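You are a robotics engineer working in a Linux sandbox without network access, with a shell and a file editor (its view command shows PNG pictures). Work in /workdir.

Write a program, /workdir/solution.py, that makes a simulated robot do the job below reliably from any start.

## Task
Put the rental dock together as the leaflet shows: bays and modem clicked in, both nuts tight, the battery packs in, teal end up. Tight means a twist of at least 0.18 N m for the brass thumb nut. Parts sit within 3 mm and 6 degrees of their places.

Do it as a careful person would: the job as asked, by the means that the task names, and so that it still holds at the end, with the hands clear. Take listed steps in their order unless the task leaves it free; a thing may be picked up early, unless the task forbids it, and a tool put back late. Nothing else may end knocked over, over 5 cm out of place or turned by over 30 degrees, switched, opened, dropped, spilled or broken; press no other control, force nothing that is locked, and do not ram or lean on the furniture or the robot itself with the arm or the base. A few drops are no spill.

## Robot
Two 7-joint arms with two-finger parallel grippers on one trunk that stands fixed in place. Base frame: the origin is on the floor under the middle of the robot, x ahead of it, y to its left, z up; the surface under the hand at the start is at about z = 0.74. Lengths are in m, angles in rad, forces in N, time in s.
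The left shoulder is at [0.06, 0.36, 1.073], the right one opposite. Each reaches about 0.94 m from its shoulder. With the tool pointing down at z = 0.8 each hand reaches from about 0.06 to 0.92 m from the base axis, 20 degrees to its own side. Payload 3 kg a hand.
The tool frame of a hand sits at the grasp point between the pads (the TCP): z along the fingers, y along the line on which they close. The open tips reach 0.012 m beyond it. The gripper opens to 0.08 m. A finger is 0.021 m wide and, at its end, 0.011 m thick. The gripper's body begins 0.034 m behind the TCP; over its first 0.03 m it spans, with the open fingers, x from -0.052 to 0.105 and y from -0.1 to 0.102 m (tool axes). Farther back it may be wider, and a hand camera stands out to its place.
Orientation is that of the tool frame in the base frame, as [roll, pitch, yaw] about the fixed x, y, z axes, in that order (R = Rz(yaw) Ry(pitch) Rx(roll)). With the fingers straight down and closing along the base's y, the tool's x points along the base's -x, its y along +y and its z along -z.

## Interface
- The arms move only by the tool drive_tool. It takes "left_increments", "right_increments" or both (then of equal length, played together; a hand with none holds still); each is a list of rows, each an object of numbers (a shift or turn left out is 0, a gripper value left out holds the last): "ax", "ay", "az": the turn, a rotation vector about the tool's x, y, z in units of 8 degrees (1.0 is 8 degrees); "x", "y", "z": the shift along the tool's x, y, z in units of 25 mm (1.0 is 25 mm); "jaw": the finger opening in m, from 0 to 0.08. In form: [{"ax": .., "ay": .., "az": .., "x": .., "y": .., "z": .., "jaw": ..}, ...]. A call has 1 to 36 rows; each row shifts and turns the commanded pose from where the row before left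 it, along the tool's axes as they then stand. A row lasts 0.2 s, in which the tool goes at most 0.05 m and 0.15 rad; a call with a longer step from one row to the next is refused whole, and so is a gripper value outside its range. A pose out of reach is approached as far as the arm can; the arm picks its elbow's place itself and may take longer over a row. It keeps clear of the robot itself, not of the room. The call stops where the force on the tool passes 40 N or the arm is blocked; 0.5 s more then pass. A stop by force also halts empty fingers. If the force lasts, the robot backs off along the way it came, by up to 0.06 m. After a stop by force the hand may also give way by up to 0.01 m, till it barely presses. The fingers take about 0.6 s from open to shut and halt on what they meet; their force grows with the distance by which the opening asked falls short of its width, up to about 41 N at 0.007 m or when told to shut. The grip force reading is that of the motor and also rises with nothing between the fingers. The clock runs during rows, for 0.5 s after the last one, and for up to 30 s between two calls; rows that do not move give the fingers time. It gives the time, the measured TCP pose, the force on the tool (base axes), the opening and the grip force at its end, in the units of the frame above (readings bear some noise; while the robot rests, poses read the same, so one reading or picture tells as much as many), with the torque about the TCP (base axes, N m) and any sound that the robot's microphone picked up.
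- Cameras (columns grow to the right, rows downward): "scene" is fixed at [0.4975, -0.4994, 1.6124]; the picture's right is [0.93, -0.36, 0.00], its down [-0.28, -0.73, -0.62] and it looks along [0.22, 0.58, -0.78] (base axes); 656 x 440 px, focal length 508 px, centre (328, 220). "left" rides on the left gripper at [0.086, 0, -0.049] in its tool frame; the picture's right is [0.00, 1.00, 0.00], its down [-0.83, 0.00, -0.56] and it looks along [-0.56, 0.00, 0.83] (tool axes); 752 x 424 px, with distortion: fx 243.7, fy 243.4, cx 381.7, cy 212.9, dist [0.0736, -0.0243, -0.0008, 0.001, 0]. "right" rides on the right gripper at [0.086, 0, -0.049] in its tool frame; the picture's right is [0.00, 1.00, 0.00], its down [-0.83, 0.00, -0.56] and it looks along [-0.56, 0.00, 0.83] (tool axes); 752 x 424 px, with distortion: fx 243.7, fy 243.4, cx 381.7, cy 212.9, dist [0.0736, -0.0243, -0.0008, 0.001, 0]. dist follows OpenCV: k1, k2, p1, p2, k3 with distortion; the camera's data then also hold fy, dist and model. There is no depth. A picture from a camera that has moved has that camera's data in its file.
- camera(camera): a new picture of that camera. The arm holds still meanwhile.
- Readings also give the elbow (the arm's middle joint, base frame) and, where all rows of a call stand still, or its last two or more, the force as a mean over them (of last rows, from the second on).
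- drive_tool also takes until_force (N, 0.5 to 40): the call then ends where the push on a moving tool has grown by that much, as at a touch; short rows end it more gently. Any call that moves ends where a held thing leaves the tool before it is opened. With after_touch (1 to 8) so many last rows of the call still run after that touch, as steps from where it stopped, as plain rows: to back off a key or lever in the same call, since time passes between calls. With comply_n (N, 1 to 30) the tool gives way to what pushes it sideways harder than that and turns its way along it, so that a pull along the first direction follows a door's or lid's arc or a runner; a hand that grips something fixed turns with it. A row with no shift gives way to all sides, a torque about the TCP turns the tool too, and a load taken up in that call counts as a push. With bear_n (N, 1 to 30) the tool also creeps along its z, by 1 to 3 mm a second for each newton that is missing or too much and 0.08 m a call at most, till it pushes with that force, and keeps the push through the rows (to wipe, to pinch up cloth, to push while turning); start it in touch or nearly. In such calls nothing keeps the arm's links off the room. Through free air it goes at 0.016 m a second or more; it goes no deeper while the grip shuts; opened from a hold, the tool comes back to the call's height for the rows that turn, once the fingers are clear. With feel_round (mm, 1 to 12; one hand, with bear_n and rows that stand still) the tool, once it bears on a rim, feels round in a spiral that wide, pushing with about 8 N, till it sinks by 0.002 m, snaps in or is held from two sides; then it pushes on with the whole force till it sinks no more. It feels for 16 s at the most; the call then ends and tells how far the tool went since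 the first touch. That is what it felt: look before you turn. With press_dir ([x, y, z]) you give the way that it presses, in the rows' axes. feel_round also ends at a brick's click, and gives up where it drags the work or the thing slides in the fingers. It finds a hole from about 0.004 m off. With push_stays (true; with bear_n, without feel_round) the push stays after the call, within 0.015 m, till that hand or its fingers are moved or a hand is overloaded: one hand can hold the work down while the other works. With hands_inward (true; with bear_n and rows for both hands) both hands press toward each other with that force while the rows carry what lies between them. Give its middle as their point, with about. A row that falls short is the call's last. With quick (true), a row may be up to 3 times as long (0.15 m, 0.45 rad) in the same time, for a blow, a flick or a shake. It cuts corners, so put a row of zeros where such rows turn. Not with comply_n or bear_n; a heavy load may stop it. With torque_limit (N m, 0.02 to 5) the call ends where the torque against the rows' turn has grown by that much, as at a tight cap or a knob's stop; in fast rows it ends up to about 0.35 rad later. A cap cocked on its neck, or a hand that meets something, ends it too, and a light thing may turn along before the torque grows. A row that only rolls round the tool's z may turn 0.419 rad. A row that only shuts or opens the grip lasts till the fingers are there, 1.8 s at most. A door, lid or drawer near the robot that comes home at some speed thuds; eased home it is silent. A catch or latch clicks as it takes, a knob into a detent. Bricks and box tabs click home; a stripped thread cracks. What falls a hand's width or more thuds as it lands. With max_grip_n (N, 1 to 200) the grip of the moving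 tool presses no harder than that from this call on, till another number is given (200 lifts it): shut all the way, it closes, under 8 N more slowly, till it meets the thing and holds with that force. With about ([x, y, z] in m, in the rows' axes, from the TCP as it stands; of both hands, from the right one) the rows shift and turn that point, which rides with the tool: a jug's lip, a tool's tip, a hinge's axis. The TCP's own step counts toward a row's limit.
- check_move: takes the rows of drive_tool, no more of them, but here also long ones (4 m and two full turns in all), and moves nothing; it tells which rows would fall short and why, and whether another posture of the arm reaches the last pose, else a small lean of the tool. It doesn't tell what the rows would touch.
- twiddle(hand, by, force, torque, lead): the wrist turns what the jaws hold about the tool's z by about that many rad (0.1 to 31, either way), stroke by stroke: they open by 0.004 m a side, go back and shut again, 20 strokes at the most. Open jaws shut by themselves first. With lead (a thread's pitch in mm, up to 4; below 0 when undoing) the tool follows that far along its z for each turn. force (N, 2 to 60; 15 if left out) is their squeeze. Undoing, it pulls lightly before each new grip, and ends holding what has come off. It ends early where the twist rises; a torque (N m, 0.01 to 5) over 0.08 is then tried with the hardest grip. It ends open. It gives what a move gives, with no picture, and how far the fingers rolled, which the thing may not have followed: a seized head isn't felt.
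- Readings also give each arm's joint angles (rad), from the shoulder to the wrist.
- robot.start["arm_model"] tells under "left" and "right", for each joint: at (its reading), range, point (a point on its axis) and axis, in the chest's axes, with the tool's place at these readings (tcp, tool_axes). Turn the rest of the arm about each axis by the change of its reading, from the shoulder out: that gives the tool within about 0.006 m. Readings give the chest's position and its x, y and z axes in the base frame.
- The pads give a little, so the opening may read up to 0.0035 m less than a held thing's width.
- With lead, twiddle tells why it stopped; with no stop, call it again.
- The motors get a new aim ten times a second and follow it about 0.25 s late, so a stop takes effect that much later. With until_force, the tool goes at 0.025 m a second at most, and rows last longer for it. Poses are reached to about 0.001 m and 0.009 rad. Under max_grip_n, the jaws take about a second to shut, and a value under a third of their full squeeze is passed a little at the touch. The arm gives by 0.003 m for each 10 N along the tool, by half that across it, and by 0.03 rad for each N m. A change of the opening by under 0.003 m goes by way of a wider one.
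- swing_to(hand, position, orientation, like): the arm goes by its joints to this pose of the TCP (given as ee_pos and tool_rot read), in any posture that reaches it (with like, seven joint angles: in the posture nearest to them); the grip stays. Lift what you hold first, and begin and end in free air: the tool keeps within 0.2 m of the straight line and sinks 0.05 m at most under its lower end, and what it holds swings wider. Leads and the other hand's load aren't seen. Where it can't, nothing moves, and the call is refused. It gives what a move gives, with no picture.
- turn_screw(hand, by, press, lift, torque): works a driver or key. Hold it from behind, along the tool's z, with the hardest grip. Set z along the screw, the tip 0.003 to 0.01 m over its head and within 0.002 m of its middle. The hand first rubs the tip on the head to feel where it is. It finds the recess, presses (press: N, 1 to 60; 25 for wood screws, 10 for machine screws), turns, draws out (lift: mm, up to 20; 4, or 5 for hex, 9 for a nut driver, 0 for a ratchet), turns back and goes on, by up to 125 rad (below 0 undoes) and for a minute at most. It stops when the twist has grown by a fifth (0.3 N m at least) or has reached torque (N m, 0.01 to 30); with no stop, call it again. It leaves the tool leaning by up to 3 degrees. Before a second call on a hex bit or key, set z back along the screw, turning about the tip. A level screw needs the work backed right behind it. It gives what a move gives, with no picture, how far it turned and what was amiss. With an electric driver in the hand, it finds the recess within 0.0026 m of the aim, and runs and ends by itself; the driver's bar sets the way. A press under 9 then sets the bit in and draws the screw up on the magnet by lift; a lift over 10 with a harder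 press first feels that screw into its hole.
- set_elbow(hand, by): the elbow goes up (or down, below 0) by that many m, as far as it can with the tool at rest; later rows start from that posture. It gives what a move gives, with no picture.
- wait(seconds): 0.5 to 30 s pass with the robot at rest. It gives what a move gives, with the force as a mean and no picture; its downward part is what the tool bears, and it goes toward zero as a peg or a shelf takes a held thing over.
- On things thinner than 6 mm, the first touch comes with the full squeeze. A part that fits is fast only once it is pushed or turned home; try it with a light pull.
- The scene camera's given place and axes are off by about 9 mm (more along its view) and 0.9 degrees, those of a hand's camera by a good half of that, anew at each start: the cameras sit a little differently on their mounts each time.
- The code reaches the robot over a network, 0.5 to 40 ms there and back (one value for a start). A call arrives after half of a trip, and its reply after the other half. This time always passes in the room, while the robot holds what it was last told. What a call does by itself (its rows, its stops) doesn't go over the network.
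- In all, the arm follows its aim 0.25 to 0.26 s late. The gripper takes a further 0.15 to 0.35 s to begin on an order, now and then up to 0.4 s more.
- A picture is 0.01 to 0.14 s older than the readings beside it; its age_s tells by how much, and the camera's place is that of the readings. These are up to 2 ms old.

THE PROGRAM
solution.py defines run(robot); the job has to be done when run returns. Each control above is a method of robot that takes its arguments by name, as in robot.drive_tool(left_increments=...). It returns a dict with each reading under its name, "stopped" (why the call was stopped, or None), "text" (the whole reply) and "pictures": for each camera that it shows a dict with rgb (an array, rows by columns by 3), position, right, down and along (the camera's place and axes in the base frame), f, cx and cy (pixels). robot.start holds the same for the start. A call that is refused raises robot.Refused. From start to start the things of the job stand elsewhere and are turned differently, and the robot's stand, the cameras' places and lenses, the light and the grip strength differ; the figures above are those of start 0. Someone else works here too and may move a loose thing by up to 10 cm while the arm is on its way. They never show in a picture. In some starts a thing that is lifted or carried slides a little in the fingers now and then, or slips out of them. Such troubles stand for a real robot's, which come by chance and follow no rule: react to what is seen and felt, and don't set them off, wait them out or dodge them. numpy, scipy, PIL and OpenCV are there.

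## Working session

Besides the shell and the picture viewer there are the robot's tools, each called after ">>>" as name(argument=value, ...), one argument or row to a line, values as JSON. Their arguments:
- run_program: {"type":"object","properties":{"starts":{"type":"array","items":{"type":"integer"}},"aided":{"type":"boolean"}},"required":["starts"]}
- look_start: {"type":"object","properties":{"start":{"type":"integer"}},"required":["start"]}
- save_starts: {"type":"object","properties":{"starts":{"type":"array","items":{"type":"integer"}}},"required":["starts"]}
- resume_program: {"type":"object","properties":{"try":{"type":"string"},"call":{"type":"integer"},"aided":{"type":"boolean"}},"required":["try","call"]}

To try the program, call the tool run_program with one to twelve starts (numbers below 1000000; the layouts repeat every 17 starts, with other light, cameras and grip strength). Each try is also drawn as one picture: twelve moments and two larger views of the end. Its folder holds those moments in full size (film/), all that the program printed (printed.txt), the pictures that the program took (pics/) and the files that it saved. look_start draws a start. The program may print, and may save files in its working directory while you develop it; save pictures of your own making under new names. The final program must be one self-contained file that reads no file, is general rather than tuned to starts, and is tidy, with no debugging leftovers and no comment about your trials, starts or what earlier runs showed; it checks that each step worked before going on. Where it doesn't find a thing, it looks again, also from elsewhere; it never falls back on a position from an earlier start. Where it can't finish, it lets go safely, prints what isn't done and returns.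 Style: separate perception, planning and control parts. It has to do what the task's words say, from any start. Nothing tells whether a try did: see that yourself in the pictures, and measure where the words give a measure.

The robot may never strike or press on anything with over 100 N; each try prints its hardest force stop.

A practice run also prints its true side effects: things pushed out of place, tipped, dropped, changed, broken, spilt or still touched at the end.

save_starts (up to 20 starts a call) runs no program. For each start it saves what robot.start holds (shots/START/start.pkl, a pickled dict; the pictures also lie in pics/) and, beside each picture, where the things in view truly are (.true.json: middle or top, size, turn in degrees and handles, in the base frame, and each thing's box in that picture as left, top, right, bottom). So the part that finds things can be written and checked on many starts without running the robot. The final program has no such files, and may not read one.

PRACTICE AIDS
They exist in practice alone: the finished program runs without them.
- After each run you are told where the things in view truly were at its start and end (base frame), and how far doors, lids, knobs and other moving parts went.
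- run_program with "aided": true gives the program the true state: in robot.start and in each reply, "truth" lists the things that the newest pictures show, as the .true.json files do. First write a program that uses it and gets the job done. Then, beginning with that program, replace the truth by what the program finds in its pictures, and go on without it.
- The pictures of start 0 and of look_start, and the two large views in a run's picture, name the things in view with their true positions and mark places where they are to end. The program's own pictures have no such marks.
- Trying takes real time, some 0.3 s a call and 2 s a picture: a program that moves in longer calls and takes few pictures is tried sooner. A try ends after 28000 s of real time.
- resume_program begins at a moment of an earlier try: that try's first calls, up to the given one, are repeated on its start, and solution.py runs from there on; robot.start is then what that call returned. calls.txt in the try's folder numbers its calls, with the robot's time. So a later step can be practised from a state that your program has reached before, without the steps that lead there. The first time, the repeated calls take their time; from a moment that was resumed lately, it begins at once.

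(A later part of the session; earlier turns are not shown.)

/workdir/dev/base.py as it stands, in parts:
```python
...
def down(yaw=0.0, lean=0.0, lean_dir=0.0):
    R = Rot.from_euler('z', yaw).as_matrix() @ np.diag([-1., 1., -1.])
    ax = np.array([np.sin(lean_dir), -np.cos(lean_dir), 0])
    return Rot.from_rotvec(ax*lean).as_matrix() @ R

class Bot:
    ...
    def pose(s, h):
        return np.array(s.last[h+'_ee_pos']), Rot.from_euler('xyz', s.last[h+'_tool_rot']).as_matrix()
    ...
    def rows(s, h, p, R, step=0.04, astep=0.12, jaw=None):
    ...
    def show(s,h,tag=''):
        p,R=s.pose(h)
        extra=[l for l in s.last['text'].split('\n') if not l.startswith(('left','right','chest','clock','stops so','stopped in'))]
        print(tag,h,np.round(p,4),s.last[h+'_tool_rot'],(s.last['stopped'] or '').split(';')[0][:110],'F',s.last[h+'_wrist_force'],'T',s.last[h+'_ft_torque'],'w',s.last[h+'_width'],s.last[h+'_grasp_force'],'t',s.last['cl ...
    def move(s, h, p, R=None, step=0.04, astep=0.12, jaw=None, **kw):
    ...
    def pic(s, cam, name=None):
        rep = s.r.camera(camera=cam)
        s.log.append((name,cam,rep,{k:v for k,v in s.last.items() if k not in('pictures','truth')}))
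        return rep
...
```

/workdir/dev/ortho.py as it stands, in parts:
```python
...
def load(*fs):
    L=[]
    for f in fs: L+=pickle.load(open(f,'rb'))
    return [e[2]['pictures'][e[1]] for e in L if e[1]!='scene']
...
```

>>> run_program(
  starts=[0,1,2,3,4,5,6,7,8,9,10,11],
  aided=true,
)

```text
start 0: the program ran to its end; ended at 27 s after 12 calls; force stops 0; side effects: none; picture: runs/018_start0/film.png
truly, at the start (base frame, m): dock cover middle [0.82, 0.06, 0.771], turned -90.0 degrees; rent sign middle [0.815, -0.2, 0.803], turned -90.0 degrees; slim battery pack middle [0.625, -0.12, 0.808], turned -90.0 degrees; slim battery pack middle [0.625, -0.175, 0.808], turned -90.0 degrees; slim battery pack middle [0.625, -0.23, 0.808], turned -90.0 degrees; charging bay middle [0.607, 0.225, 0.773], turned -66.0 degrees; charging bay middle [0.794, 0.343, 0.773], turned -175.0 degrees; charging bay middle [0.594, 0.43, 0.773], turned 150.0 degrees; modem plug middle [0.556, -0.028, 0.763], turned 30.0 degrees; brass thumb nut middle [0.88, 0.21, 0.756], turned -152.0 degrees; brass thumb nut middle [0.752, 0.389, 0.756], turned 79.0 degrees; rental dock case middle [0.65, 0.06, 0.783], turned -90.0 degrees; rental dock board middle [0.735, 0.06, 0.758], turned -90.0 degrees
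truly, at the end (base frame, m): dock cover middle [0.82, 0.06, 0.771], turned -90.0 degrees; rent sign middle [0.815, -0.2, 0.803], turned -90.0 degrees; slim battery pack middle [0.625, -0.12, 0.808], turned -90.0 degrees; slim battery pack middle [0.625, -0.175, 0.808], turned -90.0 degrees; slim battery pack middle [0.625, -0.23, 0.808], turned -90.0 degrees; charging bay middle [0.607, 0.225, 0.773], turned -66.0 degrees; charging bay middle [0.794, 0.343, 0.773], turned -175.0 degrees; charging bay middle [0.594, 0.43, 0.773], turned 150.0 degrees; modem plug middle [0.556, -0.028, 0.763], turned 30.0 degrees; brass thumb nut middle [0.88, 0.21, 0.756], turned -152.0 degrees; brass thumb nut middle [0.752, 0.389, 0.756], turned 79.0 degrees; rental dock case middle [0.65, 0.06, 0.783], turned -90.0 degrees; rental dock board middle [0.735, 0.06, 0.758], turned -90.0 degrees
['stopped', 'text', 'clock', 'left_ee_pos', 'left_tool_rot', 'left_wrist_force', 'left_ft_torque', 'left_width', 'left_grasp_force', 'left_joint angles', 'left_elbow', 'right_ee_pos', 'right_tool_rot', 'right_wrist_force', 'right_ft_torque', 'right_width', 'right_grasp_force', 'right_joint angles', 'right_elbow', 'chest position', 'chest axes', 'truth', 'pictures', 'arm_model']
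moves 5.67889666557312 sim 14.9 pics 3.715871572494507 wait10 2.969957113265991 matmul 0.16595149040222168 0.25526236 26.7 abs 725.9248154163361 739.0235869884491

start 1: the program ran to its end; ended at 26 s after 12 calls; force stops 0; side effects: none; picture: runs/018_start1/film.png
truly, at the start (base frame, m): dock cover middle [0.8, -0.126, 0.771], turned 92.0 degrees; rent sign middle [0.815, -0.3, 0.803], turned -90.0 degrees; slim battery pack middle [0.625, -0.22, 0.808], turned -90.0 degrees; slim battery pack middle [0.625, -0.275, 0.808], turned -90.0 degrees; slim battery pack middle [0.625, -0.33, 0.808], turned -90.0 degrees; charging bay middle [0.865, 0.219, 0.773], turned -5.0 degrees; charging bay middle [0.789, 0.298, 0.773], turned -119.0 degrees; charging bay middle [0.6, 0.323, 0.773], turned -59.0 degrees; modem plug middle [0.818, 0.246, 0.763], turned 159.0 degrees; brass thumb nut middle [0.851, 0.15, 0.756], turned -14.0 degrees; brass thumb nut middle [0.714, 0.112, 0.756], turned 164.0 degrees; rental dock case middle [0.65, -0.04, 0.783], turned -90.0 degrees; rental dock board middle [0.735, -0.04, 0.758], turned -90.0 degrees
truly, at the end (base frame, m): dock cover middle [0.8, -0.126, 0.771], turned 92.0 degrees; rent sign middle [0.815, -0.3, 0.803], turned -90.0 degrees; slim battery pack middle [0.625, -0.22, 0.808], turned -90.0 degrees; slim battery pack middle [0.625, -0.275, 0.808], turned -90.0 degrees; slim battery pack middle [0.625, -0.33, 0.808], turned -90.0 degrees; charging bay middle [0.865, 0.219, 0.773], turned -5.0 degrees; charging bay middle [0.789, 0.298, 0.773], turned -119.0 degrees; charging bay middle [0.6, 0.323, 0.773], turned -59.0 degrees; modem plug middle [0.818, 0.246, 0.763], turned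 159.0 degrees; brass thumb nut middle [0.851, 0.15, 0.756], turned -14.0 degrees; brass thumb nut middle [0.714, 0.112, 0.756], turned 164.0 degrees; rental dock case middle [0.65, -0.04, 0.783], turned -90.0 degrees; rental dock board middle [0.735, -0.04, 0.758], turned -90.0 degrees
['stopped', 'text', 'clock', 'left_ee_pos', 'left_tool_rot', 'left_wrist_force', 'left_ft_torque', 'left_width', 'left_grasp_force', 'left_joint angles', 'left_elbow', 'right_ee_pos', 'right_tool_rot', 'right_wrist_force', 'right_ft_torque', 'right_width', 'right_grasp_force', 'right_joint angles', 'right_elbow', 'chest position', 'chest axes', 'truth', 'pictures', 'arm_model']
moves 6.407199859619141 sim 13.9 pics 3.1322124004364014 wait10 3.709380626678467 matmul 0.17107772827148438 0.25774079799999994 25.7 abs 724.872002363205 738.8856244087219

start 2: the program ran to its end; ended at 24 s after 12 calls; force stops 0; side effects: none; picture: runs/018_start2/film.png
truly, at the start (base frame, m): dock cover middle [0.884, -0.18, 0.77], turned 101.0 degrees; rent sign middle [0.865, -0.35, 0.803], turned -90.0 degrees; slim battery pack middle [0.675, -0.27, 0.808], turned -90.0 degrees; slim battery pack middle [0.675, -0.325, 0.808], turned -90.0 degrees; slim battery pack middle [0.675, -0.38, 0.808], turned -90.0 degrees; charging bay middle [0.651, 0.261, 0.773], turned -172.0 degrees; charging bay middle [0.765, 0.274, 0.773], turned -152.0 degrees; charging bay middle [0.897, 0.122, 0.773], turned 13.0 degrees; modem plug middle [0.594, 0.04, 0.763], turned 161.0 degrees; brass thumb nut middle [0.772, 0.058, 0.756], turned 165.0 degrees; brass thumb nut middle [0.705, 0.313, 0.752], turned -5.0 degrees; rental dock case middle [0.7, -0.09, 0.783], turned -90.0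 degrees; rental dock board middle [0.785, -0.09, 0.758], turned -90.0 degrees
truly, at the end (base frame, m): dock cover middle [0.884, -0.18, 0.77], turned 101.0 degrees; rent sign middle [0.865, -0.35, 0.803], turned -90.0 degrees; slim battery pack middle [0.675, -0.27, 0.808], turned -90.0 degrees; slim battery pack middle [0.675, -0.325, 0.808], turned -90.0 degrees; slim battery pack middle [0.675, -0.38, 0.808], turned -90.0 degrees; charging bay middle [0.651, 0.261, 0.773], turned -172.0 degrees; charging bay middle [0.765, 0.274, 0.773], turned -152.0 degrees; charging bay middle [0.897, 0.122, 0.773], turned 13.0 degrees; modem plug middle [0.594, 0.04, 0.763], turned 161.0 degrees; brass thumb nut middle [0.772, 0.058, 0.756], turned 165.0 degrees; brass thumb nut middle [0.705, 0.313, 0.752], turned -5.0 degrees; rental dock case middle [0.7, -0.09, 0.783], turned -90.0 degrees; rental dock board middle [0.785, -0.09, 0.758], turned -90.0 degrees
['stopped', 'text', 'clock', 'left_ee_pos', 'left_tool_rot', 'left_wrist_force', 'left_ft_torque', 'left_width', 'left_grasp_force', 'left_joint angles', 'left_elbow', 'right_ee_pos', 'right_tool_rot', 'right_wrist_force', 'right_ft_torque', 'right_width', 'right_grasp_force', 'right_joint angles', 'right_elbow', 'chest position', 'chest axes', 'truth', 'pictures', 'arm_model']
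moves 5.2827467918396 sim 12.6 pics 3.1052281856536865 wait10 3.960108757019043 matmul 0.1309983730316162 0.203467081 24.4 abs 742.9285678863525 756.1090672016144

start 3: the program ran to its end; ended at 28 s after 12 calls; force stops 0; side effects: none; picture: runs/018_start3/film.png
truly, at the start (base frame, m): dock cover middle [0.82, -0.04, 0.771], turned -90.0 degrees; rent sign middle [0.815, -0.3, 0.803], turned -90.0 degrees; slim battery pack middle [0.625, -0.22, 0.808], turned -90.0 degrees; slim battery pack middle [0.625, -0.275, 0.808], turned -90.0 degrees; slim battery pack middle [0.625, -0.33, 0.808], turned -90.0 degrees; charging bay middle [0.882, 0.176, 0.773], turned -37.0 degrees; charging bay middle [0.545, 0.022, 0.773], turned 177.0 degrees; charging bay middle [0.777, 0.254, 0.773], turned 66.0 degrees; modem plug middle [0.697, 0.339, 0.763], turned -131.0 degrees; brass thumb nut middle [0.609, 0.334, 0.756], turned -17.0 degrees; brass thumb nut middle [0.531, 0.136, 0.756], turned 82.0 degrees; rental dock case middle [0.65, -0.04, 0.783], turned -90.0 degrees; rental dock board middle [0.735, -0.04, 0.758], turned -90.0 degrees
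truly, at the end (base frame, m): dock cover middle [0.82, -0.04, 0.771], turned -90.0 degrees; rent sign middle [0.815, -0.3, 0.803], turned -90.0 degrees; slim battery pack middle [0.625, -0.22, 0.808], turned -90.0 degrees; slim battery pack middle [0.625, -0.275, 0.808], turned -90.0 degrees; slim battery pack middle [0.625, -0.33, 0.808], turned -90.0 degrees; charging bay middle [0.882, 0.176, 0.773], turned -37.0 degrees; charging bay middle [0.545, 0.022, 0.773], turned 177.0 degrees; charging bay middle [0.777, 0.254, 0.773], turned 66.0 degrees; modem plug middle [0.697, 0.339, 0.763], turned -131.0 degrees; brass thumb nut middle [0.609, 0.334, 0.756], turned -17.0 degrees; brass thumb nut middle [0.531, 0.136, 0.756], turned 82.0 degrees; rental dock case middle [0.65, -0.04, 0.783], turned -90.0 degrees; rental dock board middle [0.735, -0.04, 0.758], turned -90.0 degrees
['stopped', 'text', 'clock', 'left_ee_pos', 'left_tool_rot', 'left_wrist_force', 'left_ft_torque', 'left_width', 'left_grasp_force', 'left_joint angles', 'left_elbow', 'right_ee_pos', 'right_tool_rot', 'right_wrist_force', 'right_ft_torque', 'right_width', 'right_grasp_force', 'right_joint angles', 'right_elbow', 'chest position', 'chest axes', 'truth', 'pictures', 'arm_model']
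moves 6.404006481170654 sim 16.4 pics 3.379610300064087 wait10 3.4930946826934814 matmul 0.1339855194091797 0.23819114900000005 28.3 abs 726.4804494380951 740.550023317337

start 4: the program ran to its end; ended at 28 s after 12 calls; force stops 0; side effects: none; picture: runs/018_start4/film.png
truly, at the start (base frame, m): dock cover middle [0.849, 0.022, 0.769], turned -102.0 degrees; rent sign middle [0.815, -0.35, 0.803], turned -90.0 degrees; slim battery pack middle [0.625, -0.27, 0.808], turned -90.0 degrees; slim battery pack middle [0.625, -0.325, 0.808], turned -90.0 degrees; slim battery pack middle [0.625, -0.38, 0.808], turned -90.0 degrees; charging bay middle [0.8, 0.205, 0.773], turned 141.0 degrees; charging bay middle [0.703, 0.276, 0.773], turned 38.0 degrees; charging bay middle [0.556, 0.14, 0.773], turned -46.0 degrees; modem plug middle [0.638, 0.258, 0.763], turned 6.0 degrees; brass thumb nut middle [0.632, 0.111, 0.756], turned -159.0 degrees; brass thumb nut middle [0.539, 0.068, 0.756], turned -51.0 degrees; rental dock case middle [0.65, -0.09, 0.783], turned -90.0 degrees; rental dock board middle [0.735, -0.09, 0.758], turned -90.0 degrees
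truly, at the end (base frame, m): dock cover middle [0.849, 0.022, 0.769], turned -102.0 degrees; rent sign middle [0.815, -0.35, 0.803], turned -90.0 degrees; slim battery pack middle [0.625, -0.27, 0.808], turned -90.0 degrees; slim battery pack middle [0.625, -0.325, 0.808], turned -90.0 degrees; slim battery pack middle [0.625, -0.38, 0.808], turned -90.0 degrees; charging bay middle [0.8, 0.205, 0.773], turned 141.0 degrees; charging bay middle [0.703, 0.276, 0.773], turned 38.0 degrees; charging bay middle [0.556, 0.14, 0.773], turned -46.0 degrees; modem plug middle [0.638, 0.258, 0.763], turned 6.0 degrees; brass thumb nut middle [0.632, 0.111, 0.756], turned -159.0 degrees; brass thumb nut middle [0.539, 0.068, 0.756], turned -51.0 degrees; rental dock case middle [0.65, -0.09, 0.783], turned -90.0 degrees; rental dock board middle [0.735, -0.09, 0.758], turned -90.0 degrees
['stopped', 'text', 'clock', 'left_ee_pos', 'left_tool_rot', 'left_wrist_force', 'left_ft_torque', 'left_width', 'left_grasp_force', 'left_joint angles', 'left_elbow', 'right_ee_pos', 'right_tool_rot', 'right_wrist_force', 'right_ft_torque', 'right_width', 'right_grasp_force', 'right_joint angles', 'right_elbow', 'chest position', 'chest axes', 'truth', 'pictures', 'arm_model']
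moves 6.338744640350342 sim 16.4 pics 3.4517922401428223 wait10 2.94439435005188 matmul 0.13364744186401367 0.21979277899999994 28.1 abs 704.9338488578796 718.3282532691956

start 5: the program ran to its end; ended at 24 s after 12 calls; force stops 0; side effects: none; picture: runs/018_start5/film.png
truly, at the start (base frame, m): dock cover middle [0.87, -0.04, 0.771], turned -90.0 degrees; rent sign middle [0.865, -0.3, 0.803], turned -90.0 degrees; slim battery pack middle [0.675, -0.22, 0.808], turned -90.0 degrees; slim battery pack middle [0.675, -0.275, 0.808], turned -90.0 degrees; slim battery pack middle [0.675, -0.33, 0.808], turned -90.0 degrees; charging bay middle [0.904, 0.171, 0.773], turned -118.0 degrees; charging bay middle [0.635, 0.328, 0.773], turned 129.0 degrees; charging bay middle [0.615, 0.165, 0.773], turned 19.0 degrees; modem plug middle [0.713, 0.124, 0.763], turned -56.0 degrees; brass thumb nut middle [0.824, 0.316, 0.756], turned -53.0 degrees; brass thumb nut middle [0.751, 0.294, 0.756], turned -41.0 degrees; rental dock case middle [0.7, -0.04, 0.783], turned -90.0 degrees; rental dock board middle [0.785, -0.04, 0.758], turned -90.0 degrees
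truly, at the end (base frame, m): dock cover middle [0.87, -0.04, 0.771], turned -90.0 degrees; rent sign middle [0.865, -0.3, 0.803], turned -90.0 degrees; slim battery pack middle [0.675, -0.22, 0.808], turned -90.0 degrees; slim battery pack middle [0.675, -0.275, 0.808], turned -90.0 degrees; slim battery pack middle [0.675, -0.33, 0.808], turned -90.0 degrees; charging bay middle [0.904, 0.171, 0.773], turned -118.0 degrees; charging bay middle [0.635, 0.328, 0.773], turned 129.0 degrees; charging bay middle [0.615, 0.165, 0.773], turned 19.0 degrees; modem plug middle [0.713, 0.124, 0.763], turned -56.0 degrees; brass thumb nut middle [0.824, 0.316, 0.756], turned -53.0 degrees; brass thumb nut middle [0.751, 0.294, 0.756], turned -41.0 degrees; rental dock case middle [0.7, -0.04, 0.783], turned -90.0 degrees; rental dock board middle [0.785, -0.04, 0.758], turned -90.0 degrees
['stopped', 'text', 'clock', 'left_ee_pos', 'left_tool_rot', 'left_wrist_force', 'left_ft_torque', 'left_width', 'left_grasp_force', 'left_joint angles', 'left_elbow', 'right_ee_pos', 'right_tool_rot', 'right_wrist_force', 'right_ft_torque', 'right_width', 'right_grasp_force', 'right_joint angles', 'right_elbow', 'chest position', 'chest axes', 'truth', 'pictures', 'arm_model']
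moves 5.378167152404785 sim 12.5 pics 3.182335376739502 wait10 3.8651394844055176 matmul 0.1729724407196045 0.243335654 24.3 abs 743.5567359924316 756.715194940567

start 6: the program ran to its end; ended at 28 s after 12 calls; force stops 0; side effects: none; picture: runs/018_start6/film.png
truly, at the start (base frame, m): dock cover middle [0.836, -0.021, 0.771], turned 112.0 degrees; rent sign middle [0.815, -0.3, 0.803], turned -90.0 degrees; slim battery pack middle [0.625, -0.22, 0.808], turned -90.0 degrees; slim battery pack middle [0.625, -0.275, 0.808], turned -90.0 degrees; slim battery pack middle [0.625, -0.33, 0.808], turned -90.0 degrees; charging bay middle [0.552, 0.299, 0.773], turned -104.0 degrees; charging bay middle [0.798, 0.242, 0.773], turned 110.0 degrees; charging bay middle [0.646, 0.127, 0.773], turned -126.0 degrees; modem plug middle [0.582, 0.217, 0.763], turned 84.0 degrees; brass thumb nut middle [0.853, 0.157, 0.756], turned 165.0 degrees; brass thumb nut middle [0.655, 0.296, 0.756], turned -129.0 degrees; rental dock case middle [0.65, -0.04, 0.783], turned -90.0 degrees; rental dock board middle [0.735, -0.04, 0.758], turned -90.0 degrees
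truly, at the end (base frame, m): dock cover middle [0.836, -0.021, 0.771], turned 112.0 degrees; rent sign middle [0.815, -0.3, 0.803], turned -90.0 degrees; slim battery pack middle [0.625, -0.22, 0.808], turned -90.0 degrees; slim battery pack middle [0.625, -0.275, 0.808], turned -90.0 degrees; slim battery pack middle [0.625, -0.33, 0.808], turned -90.0 degrees; charging bay middle [0.552, 0.299, 0.773], turned -104.0 degrees; charging bay middle [0.798, 0.242, 0.773], turned 110.0 degrees; charging bay middle [0.646, 0.127, 0.773], turned -126.0 degrees; modem plug middle [0.582, 0.217, 0.763], turned 84.0 degrees; brass thumb nut middle [0.853, 0.157, 0.756], turned 165.0 degrees; brass thumb nut middle [0.655, 0.296, 0.756], turned -129.0 degrees; rental dock case middle [0.65, -0.04, 0.783], turned -90.0 degrees; rental dock board middle [0.735, -0.04, 0.758], turned -90.0 degrees
['stopped', 'text', 'clock', 'left_ee_pos', 'left_tool_rot', 'left_wrist_force', 'left_ft_torque', 'left_width', 'left_grasp_force', 'left_joint angles', 'left_elbow', 'right_ee_pos', 'right_tool_rot', 'right_wrist_force', 'right_ft_torque', 'right_width', 'right_grasp_force', 'right_joint angles', 'right_elbow', 'chest position', 'chest axes', 'truth', 'pictures', 'arm_model']
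moves 6.3433003425598145 sim 16.2 pics 3.211134672164917 wait10 2.9457287788391113 matmul 0.1380939483642578 0.2290478170000001 28.2 abs 706.0328135490417 719.193176984787

start 7: the program ran to its end; ended at 28 s after 12 calls; force stops 0; side effects: none; picture: runs/018_start7/film.png
truly, at the start (base frame, m): dock cover middle [0.82, 0.06, 0.771], turned -90.0 degrees; rent sign middle [0.815, -0.2, 0.803], turned -90.0 degrees; slim battery pack middle [0.625, -0.12, 0.808], turned -90.0 degrees; slim battery pack middle [0.625, -0.175, 0.808], turned -90.0 degrees; slim battery pack middle [0.625, -0.23, 0.808], turned -90.0 degrees; charging bay middle [0.86, 0.297, 0.773], turned 143.0 degrees; charging bay middle [0.615, 0.252, 0.773], turned 5.0 degrees; charging bay middle [0.773, 0.364, 0.773], turned -145.0 degrees; modem plug middle [0.838, 0.219, 0.763], turned -98.0 degrees; brass thumb nut middle [0.652, 0.419, 0.756], turned 107.0 degrees; brass thumb nut middle [0.744, 0.289, 0.756], turned 6.0 degrees; rental dock case middle [0.65, 0.06, 0.783], turned -90.0 degrees; rental dock board middle [0.735, 0.06, 0.758], turned -90.0 degrees
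truly, at the end (base frame, m): dock cover middle [0.82, 0.06, 0.771], turned -90.0 degrees; rent sign middle [0.815, -0.2, 0.803], turned -90.0 degrees; slim battery pack middle [0.625, -0.12, 0.808], turned -90.0 degrees; slim battery pack middle [0.625, -0.175, 0.808], turned -90.0 degrees; slim battery pack middle [0.625, -0.23, 0.808], turned -90.0 degrees; charging bay middle [0.86, 0.297, 0.773], turned 143.0 degrees; charging bay middle [0.615, 0.252, 0.773], turned 5.0 degrees; charging bay middle [0.773, 0.364, 0.773], turned -145.0 degrees; modem plug middle [0.838, 0.219, 0.763], turned -98.0 degrees; brass thumb nut middle [0.652, 0.419, 0.756], turned 107.0 degrees; brass thumb nut middle [0.744, 0.289, 0.756], turned 6.0 degrees; rental dock case middle [0.65, 0.06, 0.783], turned -90.0 degrees; rental dock board middle [0.735, 0.06, 0.758], turned -90.0 degrees
['stopped', 'text', 'clock', 'left_ee_pos', 'left_tool_rot', 'left_wrist_force', 'left_ft_torque', 'left_width', 'left_grasp_force', 'left_joint angles', 'left_elbow', 'right_ee_pos', 'right_tool_rot', 'right_wrist_force', 'right_ft_torque', 'right_width', 'right_grasp_force', 'right_joint angles', 'right_elbow', 'chest position', 'chest axes', 'truth', 'pictures', 'arm_model']
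moves 6.206341981887817 sim 16.4 pics 3.4311513900756836 wait10 2.8601725101470947 matmul 0.12842392921447754 0.222451252 28.2 abs 724.7554636001587 737.924382686615

start 8: the program ran to its end; ended at 27 s after 12 calls; force stops 0; side effects: none; picture: runs/018_start8/film.png
truly, at the start (base frame, m): dock cover middle [0.846, -0.153, 0.771], turned -104.0 degrees; rent sign middle [0.815, -0.4, 0.803], turned -90.0 degrees; slim battery pack middle [0.625, -0.32, 0.808], turned -90.0 degrees; slim battery pack middle [0.625, -0.375, 0.808], turned -90.0 degrees; slim battery pack middle [0.625, -0.43, 0.808], turned -90.0 degrees; charging bay middle [0.658, 0.229, 0.773], turned -157.0 degrees; charging bay middle [0.558, 0.087, 0.773], turned 100.0 degrees; charging bay middle [0.623, 0.155, 0.773], turned -93.0 degrees; modem plug middle [0.532, -0.066, 0.763], turned 157.0 degrees; brass thumb nut middle [0.583, 0.208, 0.756], turned 131.0 degrees; brass thumb nut middle [0.55, 0.146, 0.756], turned 157.0 degrees; rental dock case middle [0.65, -0.14, 0.783], turned -90.0 degrees; rental dock board middle [0.735, -0.14, 0.758], turned -90.0 degrees
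truly, at the end (base frame, m): dock cover middle [0.846, -0.153, 0.771], turned -104.0 degrees; rent sign middle [0.815, -0.4, 0.803], turned -90.0 degrees; slim battery pack middle [0.625, -0.32, 0.808], turned -90.0 degrees; slim battery pack middle [0.625, -0.375, 0.808], turned -90.0 degrees; slim battery pack middle [0.625, -0.43, 0.808], turned -90.0 degrees; charging bay middle [0.658, 0.229, 0.773], turned -157.0 degrees; charging bay middle [0.558, 0.087, 0.773], turned 100.0 degrees; charging bay middle [0.623, 0.155, 0.773], turned -93.0 degrees; modem plug middle [0.532, -0.066, 0.763], turned 157.0 degrees; brass thumb nut middle [0.583, 0.208, 0.756], turned 131.0 degrees; brass thumb nut middle [0.55, 0.146, 0.756], turned 157.0 degrees; rental dock case middle [0.65, -0.14, 0.783], turned -90.0 degrees; rental dock board middle [0.735, -0.14, 0.758], turned -90.0 degrees
['stopped', 'text', 'clock', 'left_ee_pos', 'left_tool_rot', 'left_wrist_force', 'left_ft_torque', 'left_width', 'left_grasp_force', 'left_joint angles', 'left_elbow', 'right_ee_pos', 'right_tool_rot', 'right_wrist_force', 'right_ft_torque', 'right_width', 'right_grasp_force', 'right_joint angles', 'right_elbow', 'chest position', 'chest axes', 'truth', 'pictures', 'arm_model']
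moves 7.015789031982422 sim 15.2 pics 3.1609082221984863 wait10 4.819042921066284 matmul 0.13462090492248535 0.223000996 26.9 abs 744.413090467453 760.3612332344055

start 9: the program ran to its end; ended at 29 s after 12 calls; force stops 0; side effects: none; picture: runs/018_start9/film.png
truly, at the start (base frame, m): dock cover middle [0.82, -0.04, 0.771], turned -90.0 degrees; rent sign middle [0.815, -0.3, 0.803], turned -90.0 degrees; slim battery pack middle [0.625, -0.22, 0.808], turned -90.0 degrees; slim battery pack middle [0.625, -0.275, 0.808], turned -90.0 degrees; slim battery pack middle [0.625, -0.33, 0.808], turned -90.0 degrees; charging bay middle [0.527, 0.191, 0.773], turned 5.0 degrees; charging bay middle [0.542, -0.052, 0.773], turned 150.0 degrees; charging bay middle [0.859, 0.206, 0.773], turned 88.0 degrees; modem plug middle [0.576, 0.303, 0.763], turned 96.0 degrees; brass thumb nut middle [0.692, 0.266, 0.756], turned -166.0 degrees; brass thumb nut middle [0.755, 0.15, 0.756], turned 8.0 degrees; rental dock case middle [0.65, -0.04, 0.783], turned -90.0 degrees; rental dock board middle [0.735, -0.04, 0.758], turned -90.0 degrees
truly, at the end (base frame, m): dock cover middle [0.82, -0.04, 0.771], turned -90.0 degrees; rent sign middle [0.815, -0.3, 0.803], turned -90.0 degrees; slim battery pack middle [0.625, -0.22, 0.808], turned -90.0 degrees; slim battery pack middle [0.625, -0.275, 0.808], turned -90.0 degrees; slim battery pack middle [0.625, -0.33, 0.808], turned -90.0 degrees; charging bay middle [0.527, 0.191, 0.773], turned 5.0 degrees; charging bay middle [0.542, -0.052, 0.773], turned 150.0 degrees; charging bay middle [0.859, 0.206, 0.773], turned 88.0 degrees; modem plug middle [0.576, 0.303, 0.763],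 turned 96.0 degrees; brass thumb nut middle [0.692, 0.266, 0.756], turned -166.0 degrees; brass thumb nut middle [0.755, 0.15, 0.756], turned 8.0 degrees; rental dock case middle [0.65, -0.04, 0.783], turned -90.0 degrees; rental dock board middle [0.735, -0.04, 0.758], turned -90.0 degrees
['stopped', 'text', 'clock', 'left_ee_pos', 'left_tool_rot', 'left_wrist_force', 'left_ft_torque', 'left_width', 'left_grasp_force', 'left_joint angles', 'left_elbow', 'right_ee_pos', 'right_tool_rot', 'right_wrist_force', 'right_ft_torque', 'right_width', 'right_grasp_force', 'right_joint angles', 'right_elbow', 'chest position', 'chest axes', 'truth', 'pictures', 'arm_model']
moves 6.794140100479126 sim 16.7 pics 3.7787303924560547 wait10 3.0451202392578125 matmul 0.12189269065856934 0.22187141899999996 28.6 abs 705.7408578395844 720.0464389324188

start 10: the program ran to its end; ended at 25 s after 12 calls; force stops 0; side effects: none; picture: runs/018_start10/film.png
truly, at the start (base frame, m): dock cover middle [0.82, 0.06, 0.771], turned -90.0 degrees; rent sign middle [0.815, -0.2, 0.803], turned -90.0 degrees; slim battery pack middle [0.625, -0.12, 0.808], turned -90.0 degrees; slim battery pack middle [0.625, -0.175, 0.808], turned -90.0 degrees; slim battery pack middle [0.625, -0.23, 0.808], turned -90.0 degrees; charging bay middle [0.568, 0.277, 0.773], turned -3.0 degrees; charging bay middle [0.669, 0.301, 0.773], turned 88.0 degrees; charging bay middle [0.818, 0.364, 0.773], turned -161.0 degrees; modem plug middle [0.607, 0.272, 0.763], turned -60.0 degrees; brass thumb nut middle [0.9, 0.206, 0.756], turned 166.0 degrees; brass thumb nut middle [0.529, 0.192, 0.756], turned 85.0 degrees; rental dock case middle [0.65, 0.06, 0.783], turned -90.0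 degrees; rental dock board middle [0.735, 0.06, 0.758], turned -90.0 degrees
truly, at the end (base frame, m): dock cover middle [0.82, 0.06, 0.771], turned -90.0 degrees; rent sign middle [0.815, -0.2, 0.803], turned -90.0 degrees; slim battery pack middle [0.625, -0.12, 0.808], turned -90.0 degrees; slim battery pack middle [0.625, -0.175, 0.808], turned -90.0 degrees; slim battery pack middle [0.625, -0.23, 0.808], turned -90.0 degrees; charging bay middle [0.568, 0.277, 0.773], turned -3.0 degrees; charging bay middle [0.669, 0.301, 0.773], turned 88.0 degrees; charging bay middle [0.818, 0.364, 0.773], turned -161.0 degrees; modem plug middle [0.607, 0.272, 0.763], turned -60.0 degrees; brass thumb nut middle [0.9, 0.206, 0.756], turned 166.0 degrees; brass thumb nut middle [0.529, 0.192, 0.756], turned 85.0 degrees; rental dock case middle [0.65, 0.06, 0.783], turned -90.0 degrees; rental dock board middle [0.735, 0.06, 0.758], turned -90.0 degrees
['stopped', 'text', 'clock', 'left_ee_pos', 'left_tool_rot', 'left_wrist_force', 'left_ft_torque', 'left_width', 'left_grasp_force', 'left_joint angles', 'left_elbow', 'right_ee_pos', 'right_tool_rot', 'right_wrist_force', 'right_ft_torque', 'right_width', 'right_grasp_force', 'right_joint angles', 'right_elbow', 'chest position', 'chest axes', 'truth', 'pictures', 'arm_model']
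moves 5.401137590408325 sim 12.9 pics 3.229987859725952 wait10 2.9518818855285645 matmul 0.18435072898864746 0.2932154050000001 24.7 abs 706.4279825687408 718.6509866714478

start 11: the program ran to its end; ended at 27 s after 12 calls; force stops 0; side effects: none; picture: runs/018_start11/film.png
truly, at the start (base frame, m): dock cover middle [0.833, 0.007, 0.771], turned 81.0 degrees; rent sign middle [0.815, -0.3, 0.803], turned -90.0 degrees; slim battery pack middle [0.625, -0.22, 0.808], turned -90.0 degrees; slim battery pack middle [0.625, -0.275, 0.808], turned -90.0 degrees; slim battery pack middle [0.625, -0.33, 0.808], turned -90.0 degrees; charging bay middle [0.806, 0.227, 0.773], turned -170.0 degrees; charging bay middle [0.737, 0.278, 0.773], turned -65.0 degrees; charging bay middle [0.664, 0.202, 0.773], turned 106.0 degrees; modem plug middle [0.542, 0.226, 0.763], turned -100.0 degrees; brass thumb nut middle [0.53, 0.168, 0.756], turned 170.0 degrees; brass thumb nut middle [0.684, 0.351, 0.751], turned 15.0 degrees; rental dock case middle [0.65, -0.04, 0.783], turned -90.0 degrees; rental dock board middle [0.735, -0.04, 0.758], turned -90.0 degrees
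truly, at the end (base frame, m): dock cover middle [0.833, 0.007, 0.771], turned 81.0 degrees; rent sign middle [0.815, -0.3, 0.803], turned -90.0 degrees; slim battery pack middle [0.625, -0.22, 0.808], turned -90.0 degrees; slim battery pack middle [0.625, -0.275, 0.808], turned -90.0 degrees; slim battery pack middle [0.625, -0.33, 0.808], turned -90.0 degrees; charging bay middle [0.806, 0.227, 0.773], turned -170.0 degrees; charging bay middle [0.737, 0.278, 0.773], turned -65.0 degrees; charging bay middle [0.664, 0.202, 0.773], turned 106.0 degrees; modem plug middle [0.542, 0.226, 0.763], turned -100.0 degrees; brass thumb nut middle [0.53, 0.168, 0.756], turned 170.0 degrees; brass thumb nut middle [0.684, 0.351, 0.751], turned 15.0 degrees; rental dock case middle [0.65, -0.04, 0.783], turned -90.0 degrees; rental dock board middle [0.735, -0.04, 0.758], turned -90.0 degrees
['stopped', 'text', 'clock', 'left_ee_pos', 'left_tool_rot', 'left_wrist_force', 'left_ft_torque', 'left_width', 'left_grasp_force', 'left_joint angles', 'left_elbow', 'right_ee_pos', 'right_tool_rot', 'right_wrist_force', 'right_ft_torque', 'right_width', 'right_grasp_force', 'right_joint angles', 'right_elbow', 'chest position', 'chest axes', 'truth', 'pictures', 'arm_model']
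moves 7.696898460388184 sim 15.5 pics 3.141143798828125 wait10 4.440168142318726 matmul 0.1311333179473877 0.22577233400000007 27.4 abs 743.2354702949524 759.1833941936493
```

```bash
cd /workdir; for r in $(ls -d runs/*|tail -12); do tail -1 $r/printed.txt; done
```

```text
moves 5.67889666557312 sim 14.9 pics 3.715871572494507 wait10 2.969957113265991 matmul 0.16595149040222168 0.25526236 26.7 abs 725.9248154163361 739.0235869884491
moves 6.407199859619141 sim 13.9 pics 3.1322124004364014 wait10 3.709380626678467 matmul 0.17107772827148438 0.25774079799999994 25.7 abs 724.872002363205 738.8856244087219
moves 5.401137590408325 sim 12.9 pics 3.229987859725952 wait10 2.9518818855285645 matmul 0.18435072898864746 0.2932154050000001 24.7 abs 706.4279825687408 718.6509866714478
moves 7.696898460388184 sim 15.5 pics 3.141143798828125 wait10 4.440168142318726 matmul 0.1311333179473877 0.22577233400000007 27.4 abs 743.2354702949524 759.1833941936493
moves 5.2827467918396 sim 12.6 pics 3.1052281856536865 wait10 3.960108757019043 matmul 0.1309983730316162 0.203467081 24.4 abs 742.9285678863525 756.1090672016144
moves 6.404006481170654 sim 16.4 pics 3.379610300064087 wait10 3.4930946826934814 matmul 0.1339855194091797 0.23819114900000005 28.3 abs 726.4804494380951 740.550023317337
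moves 6.338744640350342 sim 16.4 pics 3.4517922401428223 wait10 2.94439435005188 matmul 0.13364744186401367 0.21979277899999994 28.1 abs 704.9338488578796 718.3282532691956
moves 5.378167152404785 sim 12.5 pics 3.182335376739502 wait10 3.8651394844055176 matmul 0.1729724407196045 0.243335654 24.3 abs 743.5567359924316 756.715194940567
moves 6.3433003425598145 sim 16.2 pics 3.211134672164917 wait10 2.9457287788391113 matmul 0.1380939483642578 0.2290478170000001 28.2 abs 706.0328135490417 719.193176984787
moves 6.206341981887817 sim 16.4 pics 3.4311513900756836 wait10 2.8601725101470947 matmul 0.12842392921447754 0.222451252 28.2 abs 724.7554636001587 737.924382686615
moves 7.015789031982422 sim 15.2 pics 3.1609082221984863 wait10 4.819042921066284 matmul 0.13462090492248535 0.223000996 26.9 abs 744.413090467453 760.3612332344055
moves 6.794140100479126 sim 16.7 pics 3.7787303924560547 wait10 3.0451202392578125 matmul 0.12189269065856934 0.22187141899999996 28.6 abs 705.7408578395844 720.0464389324188
```

```bash
cd /workdir && python3 -c "
import pickle
s=pickle.load(open('shots/0/start.pkl','rb'))
for h in ('left','right'):
    m=s['arm_model'][h]
    print(h, m if not isinstance(m,dict) else '')
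    for k,v in m.items():
        if isinstance(v,list) and isinstance(v[0],dict):
            for j in v: print('  ',j)
        else: print('  ',k,v)
print({k:(v if k!='rgb' else v.shape) for k,v in s['pictures']['left'].items()})
"; cat dev/meas.py | head -120
```

```text
left 
   at [0.04817, -0.1103, 0.05829, 2.31884, 0.00803, 0.93288, 0.1014]
   range [[-2.86234, 2.86234], [-1.72788, 1.72788], [-2.86234, 2.86234], [0.10472, 3.03687], [-2.86234, 2.86234], [-0.57596, 3.12414], [-3.64774, 2.07694]]
   point [[0.06, 0.36, 0.0], [0.06, 0.36, 0.0], [0.0253, 0.3617, 0.3141], [0.1068, 0.3529, 0.3231], [0.4625, 0.3161, 0.1608], [0.4625, 0.3161, 0.1608], [0.5501, 0.3072, 0.0538]]
   axis [[0.0, 0.0, -1.0], [0.0482, 0.9988, 0.0], [0.1099, -0.0053, -0.9939], [0.106, 0.9943, 0.0064], [-0.7993, 0.0814, 0.5955], [0.1013, 0.9949, 0.0], [0.0, 0.0, 1.0]]
   slides [False, False, False, False, False, False, False]
   tcp [0.5501, 0.3072, -0.0462]
   tool_axes [[-1.0, 0.0, 0.0], [0.0, 1.0, 0.0], [0.0, 0.0, -1.0]]
right 
   at [0.34156, -0.04241, 0.12339, 2.0443, 0.00576, 1.13918, 0.46234]
   range [[-2.86234, 2.86234], [-1.72788, 1.72788], [-2.86234, 2.86234], [0.10472, 3.03687], [-2.86234, 2.86234], [-0.57596, 3.12414], [-3.64774, 2.07694]]
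   point [[0.06, -0.36, 0.0], [0.06, -0.36, 0.0], [0.0474, -0.3645, 0.3157], [0.1211, -0.3275, 0.3192], [0.4639, -0.1561, 0.2335], [0.4639, -0.1561, 0.2335], [0.5427, -0.1168, 0.1265]]
   axis [[0.0, 0.0, 1.0], [-0.3349, 0.9422, 0.0], [-0.0399, -0.0142, 0.9991], [-0.4483, 0.8939, -0.0052], [0.8129, 0.4052, -0.4182], [-0.4462, 0.895, 0.0], [0.0, 0.0, -1.0]]
   slides [False, False, False, False, False, False, False]
   tcp [0.5427, -0.1168, 0.0265]
   tool_axes [[-1.0, -0.0001, 0.0], [-0.0001, 1.0, 0.0], [0.0, 0.0, -1.0]]
{'position': array([0.4646, 0.3075, 1.0762]), 'right': array([ 9.e-04,  1.e+00, -2.e-04]), 'down': array([ 8.276e-01, -6.000e-04,  5.613e-01]), 'along': array([ 5.613e-01, -7.000e-04, -8.276e-01]), 'f': 243.7, 'cx': 381.7, 'cy': 212.9, 'fy': 243.4, 'dist': array([ 0.0736, -0.0243, -0.0008,  0.001 ,  0.    ]), 'model': 'radial', 'age_s': 0.046, 'rgb': (424, 752, 3)}
import sys; sys.path.insert(0,'dev')
from ortho import *
from scipy.optimize import least_squares
from scipy.ndimage import map_coordinates
def rect(cx,cy,z,lx,ly,pol,trim=0.003,n=None):
    # returns pts, outward, pol ; pol=+1: brighter inside
    P=[];O=[]
    for ax,(a,b) in enumerate(((lx,ly),(ly,lx))):
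        t=np.linspace(-1,1,n[ax])*(b/2-trim)
        for s in (-1,1):
            q=np.zeros((len(t),3)); q[:,ax]=s*a/2; q[:,1-ax]=t
            o=np.zeros((len(t),3)); o[:,ax]=s
            P.append(q+[cx,cy,z]);O.append(o)
    P=np.vstack(P);O=np.vstack(O)
    return P,O,np.full(len(P),pol)
def circ(cx,cy,z,r,pol,n=12):
    a=np.arange(n)*2*np.pi/n; O=np.c_[np.cos(a),np.sin(a),0*a]
    return O*r+[cx,cy,z],O,np.full(n,pol)
def model(d):
    d={k:v*1e-3 for k,v in d.items()}
    c=(0.65,0.06); E=[]
    E.append(rect(*c,d['zr'],d['cw'],d['cl'],0,0.006,(40,22)))
    E.append(rect(*c,d['zr'],d['cw']-2*d['wall'],d['cl']-2*d['wall'],-1,0.006,(40,22)))
    for i in (-1,0,1):
        E.append(rect(c[0]+d['sx'],c[1]+i*d['sp'],d['zs'],d['sl'],d['sw'],1,0.004,(6,14)))
        E.append(rect(c[0]+d['sx'],c[1]+i*d['sp'],d['zs'],d['sl']-2*d['sth'],d['sw']-2*d['sth'],-1,0.003,(6,14)))
    E.append(rect(c[0]+d['mx'],c[1]+d['my'],d['zm'],d['mw'],d['ml'],1,0.003,(6,3)))
    E.append(rect(c[0]+d['mx'],c[1]+d['my'],d['zm'],d['mw']-2*d['mth'],d['ml']-2*d['mth'],-1,0.002,(6,3)))
    for s in (-1,1): E.append(circ(c[0]+d['px'],c[1]+s*d['py'],d['zp'],d['pr'],1))
    c=(0.82,0.06)
    E.append(rect(*c,d['zc'],d['vw'],d['vl'],-1,0.006,(40,22)))
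    for i in (-1,0,1): E.append(rect(c[0]+d['ox'],c[1]+i*d['op'],d['zc'],d['ol'],d['ow'],0,0.003,(6,14)))
    for s in (-1,1): E.append(circ(c[0]+d['hx'],c[1]+s*d['hy'],d['zc'],d['hr'],-1))
    E.append(rect(c[0]+d['gx'],c[1],d['zg'],d['gw'],d['gl'],0,0.003,(14,3)))
    return [np.concatenate(a) for a in zip(*E)]
def search(p,m,X,O,pol,L):
    im=cv2.GaussianBlur(np.sqrt(p['rgb'].astype(np.float32)),(0,0),0.6)
    T=np.cross([0,0,1],O)
    uv=proj(p,m,X); t=proj(p,m,X+T*1e-4)-uv; t/=np.linalg.norm(t,axis=1)[:,None]; n=np.c_[t[:,1],-t[:,0]]
    n*=np.sign(((proj(p,m,X+O*1e-4)-uv)*n).sum(1))[:,None]
    s=np.arange(-L-1,L+1.01,0.25)
    q=uv[:,None,None]+s[None,:,None,None]*n[:,None,None]+np.array([-1,0,1])[None,None,:,None]*t[:,None,None]
    q=q.astype(np.float32)
    v=cv2.remap(im,q[...,0].reshape(len(X),-1),q[...,1].reshape(len(X),-1),cv2.INTER_CUBIC).reshape(len(X),len(s),3,3).mean(2)
    g=v[:,4:]-v[:,:-4]; s=s[2:-2]
    mag=np.linalg.norm(g,axis=2); lum=-g.sum(2)/1.73
    sc=np.where(pol[:,None]==0,mag,lum*pol[:,None])
    pk=(sc[:,1:-1]>=sc[:,:-2])&(sc[:,1:-1]>sc[:,2:])
    w=np.where(pk,sc[:,1:-1],0)*np.exp(-0.5*(s[1:-1]/(0.6*L))**2)
    k=w.argmax(1)+1; i=np.arange(len(X))
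    a,b,c=sc[i,k-1],sc[i,k],sc[i,k+1]
    off=s[k]+0.25*0.5*(a-c)/np.minimum(a-2*b+c,-1e-6)
    cc,R=campose(p,m); z=(X-cc)@R[:,2]
    ok=(w.max(1)>0.25)&(uv[:,0]>8)&(uv[:,0]<744)&(uv[:,1]>8)&(uv[:,1]<416)&(z>0.03)&(np.linalg.norm(X-cc,axis=1)<0.27)&~((uv[:,1]>285)&(abs(abs(uv[:,0]-384)-190)<100))
    return ok,uv+n*off[:,None],n
if __name__=='__main__':
    P=load('runs/004_start0/log.pkl')[:15]+load('runs/003_start0/log.pkl')[3:8]
    d=dict(zr=793,cw=130,cl=230,wall=3,sx=-12,sp=45,zs=764,sl=79,sw=32,sth=4,mx=44,my=70,zm=762,mw=14,ml=27,mth=2.5,px=-12,py=96,zp=793,pr=7,zc=762,vw=130,vl=230,ox=-12,op=45,ol=73,ow=26,hx=-12,hy=96,hr=4.5,gx=48,zg=784,gw=12,gl=68)
    keys=list(d); 
    x=np.r_[[-3.597+0,3.321,-3.209,0.499,-0.322,0.043],np.zeros(6*len(P)),list(d.values()),np.zeros(5)]
    x[0]=-7
    d0=x[6+6*len(P):-5].copy()
    def unpack(x): return x[:6],x[6:6+6*len(P)].reshape(-1,6),dict(zip(keys,x[6+6*len(P):-5])),x[-5:]
    def cam(p,y):
        p=dict(p); p['f']+=y[0];p['fy']+=y[0];p['cx']+=y[1];p['cy']+=y[2];p['dist']=p['dist']+np.array([y[3],y[4],0,0,0])*0.01; return p
    for it,(L,sp,sd,si) in enumerate([(10,1,0.01,1e-3),(8,1,0.01,1e-3),(6,1,0.01,1e-3),(4,1,1,1e-3),(3,1,2,1e-3),(2,1,3,1e-3),(2,1,3,1e-3),(2,1,3,3),(2,1,3,3)]):
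        m,e,d,y=unpack(x); X,O,pol=model(d)
        M=[search(cam(p,y),m+e[i],X,O,pol,L) for i,p in enumerate(P)]
        def res(x):
            m,e,d,y=unpack(x); X,_,_=model(d)
            return np.concatenate([((proj(cam(p,y),m+e[i],X[ok])-q[ok])*n[ok]).sum(1) for i,(p,(ok,q,n)) in enumerate(zip(P,M))])
        pri=np.r_[np.full(6,1e-3),np.tile(1/(sp*np.array([.7,.7,.7,.2,.2,.2])),len(P)),np.full(len(keys),1/sd),np.full(5,1/si)]
        x0=np.r_[np.zeros(6+6*len(P)),d0,np.zeros(5)]
        r=res(x); J=np.array([(res(x+np.eye(len(x))[k]*0.01)-r)/0.01 for k in range(len(x))]).T
        dx=np.zeros(len(x))
        for _ in range(15):
            rr=r+J@dx; w=1/(1+(rr/(0.2*L))**2)**2
            dx=np.linalg.solve(J.T@(J*w[:,None])+np.diag(pri**2),-J.T@(w*r)-pri**2*(x-x0))
        x=x+dx; m,e,d,y=unpack(x)
        print(L,len(r),np.median(abs(res(x))).round(3),m,e.std(0),y)
        if it in(6,8): print({k:round(float(v),2) for k,v in d.items()})
        if it==6: pickle.dump((m,e),open('tmp/meas.pkl','wb'))
    print(e)
    ims=[]
    for i in (1,5,11,14):
        im=cv2.resize(P[i]['rgb'][...,::-1],None,fx=2,fy=2,interpolation=cv2.INTER_CUBIC)
        for u in proj(cam(P[i],y),m+e[i],model(d)[0]): cv2.circle(im,tuple(np.round(u*2+0.5).astype(int).clip(-1e4,1e4).astype(int).tolist()),1,(0,0,255),-1)
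        ims.append(im[:,300:1200])
    cv2.imwrite('tmp/a.png',np.vstack([np.hstack(ims[:2]),np.hstack(ims[2:])]))
```

```bash
mkdir -p /workdir/src && cd /workdir && cat > dev/e17.py <<'EOF'
def wristdist(h,p,R):
    sh=np.array([0.06,0.36 if h=='left' else -0.36,1.073])
    z=R[:,2]; d=p-0.207*z-sh; a=d@z; e=d-a*z; n=np.linalg.norm(e); e/=n
    q=np.arctan2(np.cross(e,-R[:,0])@-z,e@-R[:,0])
    return np.hypot(a,n-0.088), q if h=='left' else -q
def chk(b,h,p,R,via=()):
    p0,R0=b.pose(h); rows=[]
    for p1,R1 in list(via)+[(p,R)]:
        d=R0.T@(p1-p0)/0.025; a=Rot.from_matrix(R0.T@R1).as_rotvec()/np.radians(8)
        rows.append(dict(x=d[0],y=d[1],z=d[2],ax=a[0],ay=a[1],az=a[2])); p0,R0=p1,R1
    t=time.time()
    r=b.r.check_move(**{h+'_increments':[{k:float(v) for k,v in r.items()} for r in rows]})
    return r,time.time()-t
def run(robot):
    b=Bot(robot)
    b.move('left',[0.4,0.5,1.05],down())
    h='right'
    r,t=chk(b,h,np.array([0.9,-0.3,0.852]),down(np.pi/2),[(np.array([0.86,-0.3,0.95]),down(np.pi/2))]); print(r,t)
    r,t=chk(b,h,np.array([0.8,-0.3,0.852]),down(np.pi/2)); print(r,t)
    r,t=chk(b,h,np.array([0.6,-0.3,0.852]),down(-2.2)); print(r,t)
    for name,z,yaw,lean,az,ld in [('sign',0.852,np.pi/2,0,0.07,0),('vert',0.78,0,0,0.4,0),('lean20',0.78,0,0.35,0.0,0),('lean20az',0.78,0,0.35,0.4,0),('lean35az',0.78,0,0.6,0.38,0),('flip35',0.78,np.pi,0.6,0.38,0),('flip45',0.78,np.pi,0.8,0.38,0),('flip45r',0.78,np.pi,0.8,0.0,0),('az45',0.78,0.8,0.5,0.0,0.8),('az-45',0.78,-0.8,0.5,0.0,-0.8)]:
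        R=down(yaw,lean,ld); lo,hi=0.74,0.93
        P=lambda d:np.array([0.06+d*np.cos(az),-0.36+d*np.sin(az),z])
        for i in range(7):
            d=(lo+hi)/2
            r,t=chk(b,h,P(d),R,[(P(0.65)+[0,0,0.15],down(yaw/2)),(P(d)+[0,0,0.08],R)])
            if 'short' in r['text'] and 'no row' not in r['text'].lower() : hi=d; txt=r['text']
            else: lo=d
        print(name,round(lo,4),np.round(wristdist(h,P(lo),R),4),txt[:150])
    # actual
    R=down(np.pi/2)
    for x in (0.84,0.85,0.86,0.865,0.87):
        b.move(h,[x,-0.3,0.90],R); b.show(h); print(b.last['right_joint angles'],wristdist(h,*b.pose(h)))
    R=down(np.pi,0.65,0)
    b.move(h,[0.75,-0.1,0.95],down(2.0))
    for x in (0.85,0.87,0.88,0.89,0.9):
        b.move(h,[x,-0.04,0.82],R); b.show(h); print(b.last['right_joint angles'],wristdist(h,*b.pose(h)))
    b.pic(h)
EOF
cat dev/base.py dev/e17.py > solution.py
```

```text
(no output)
```

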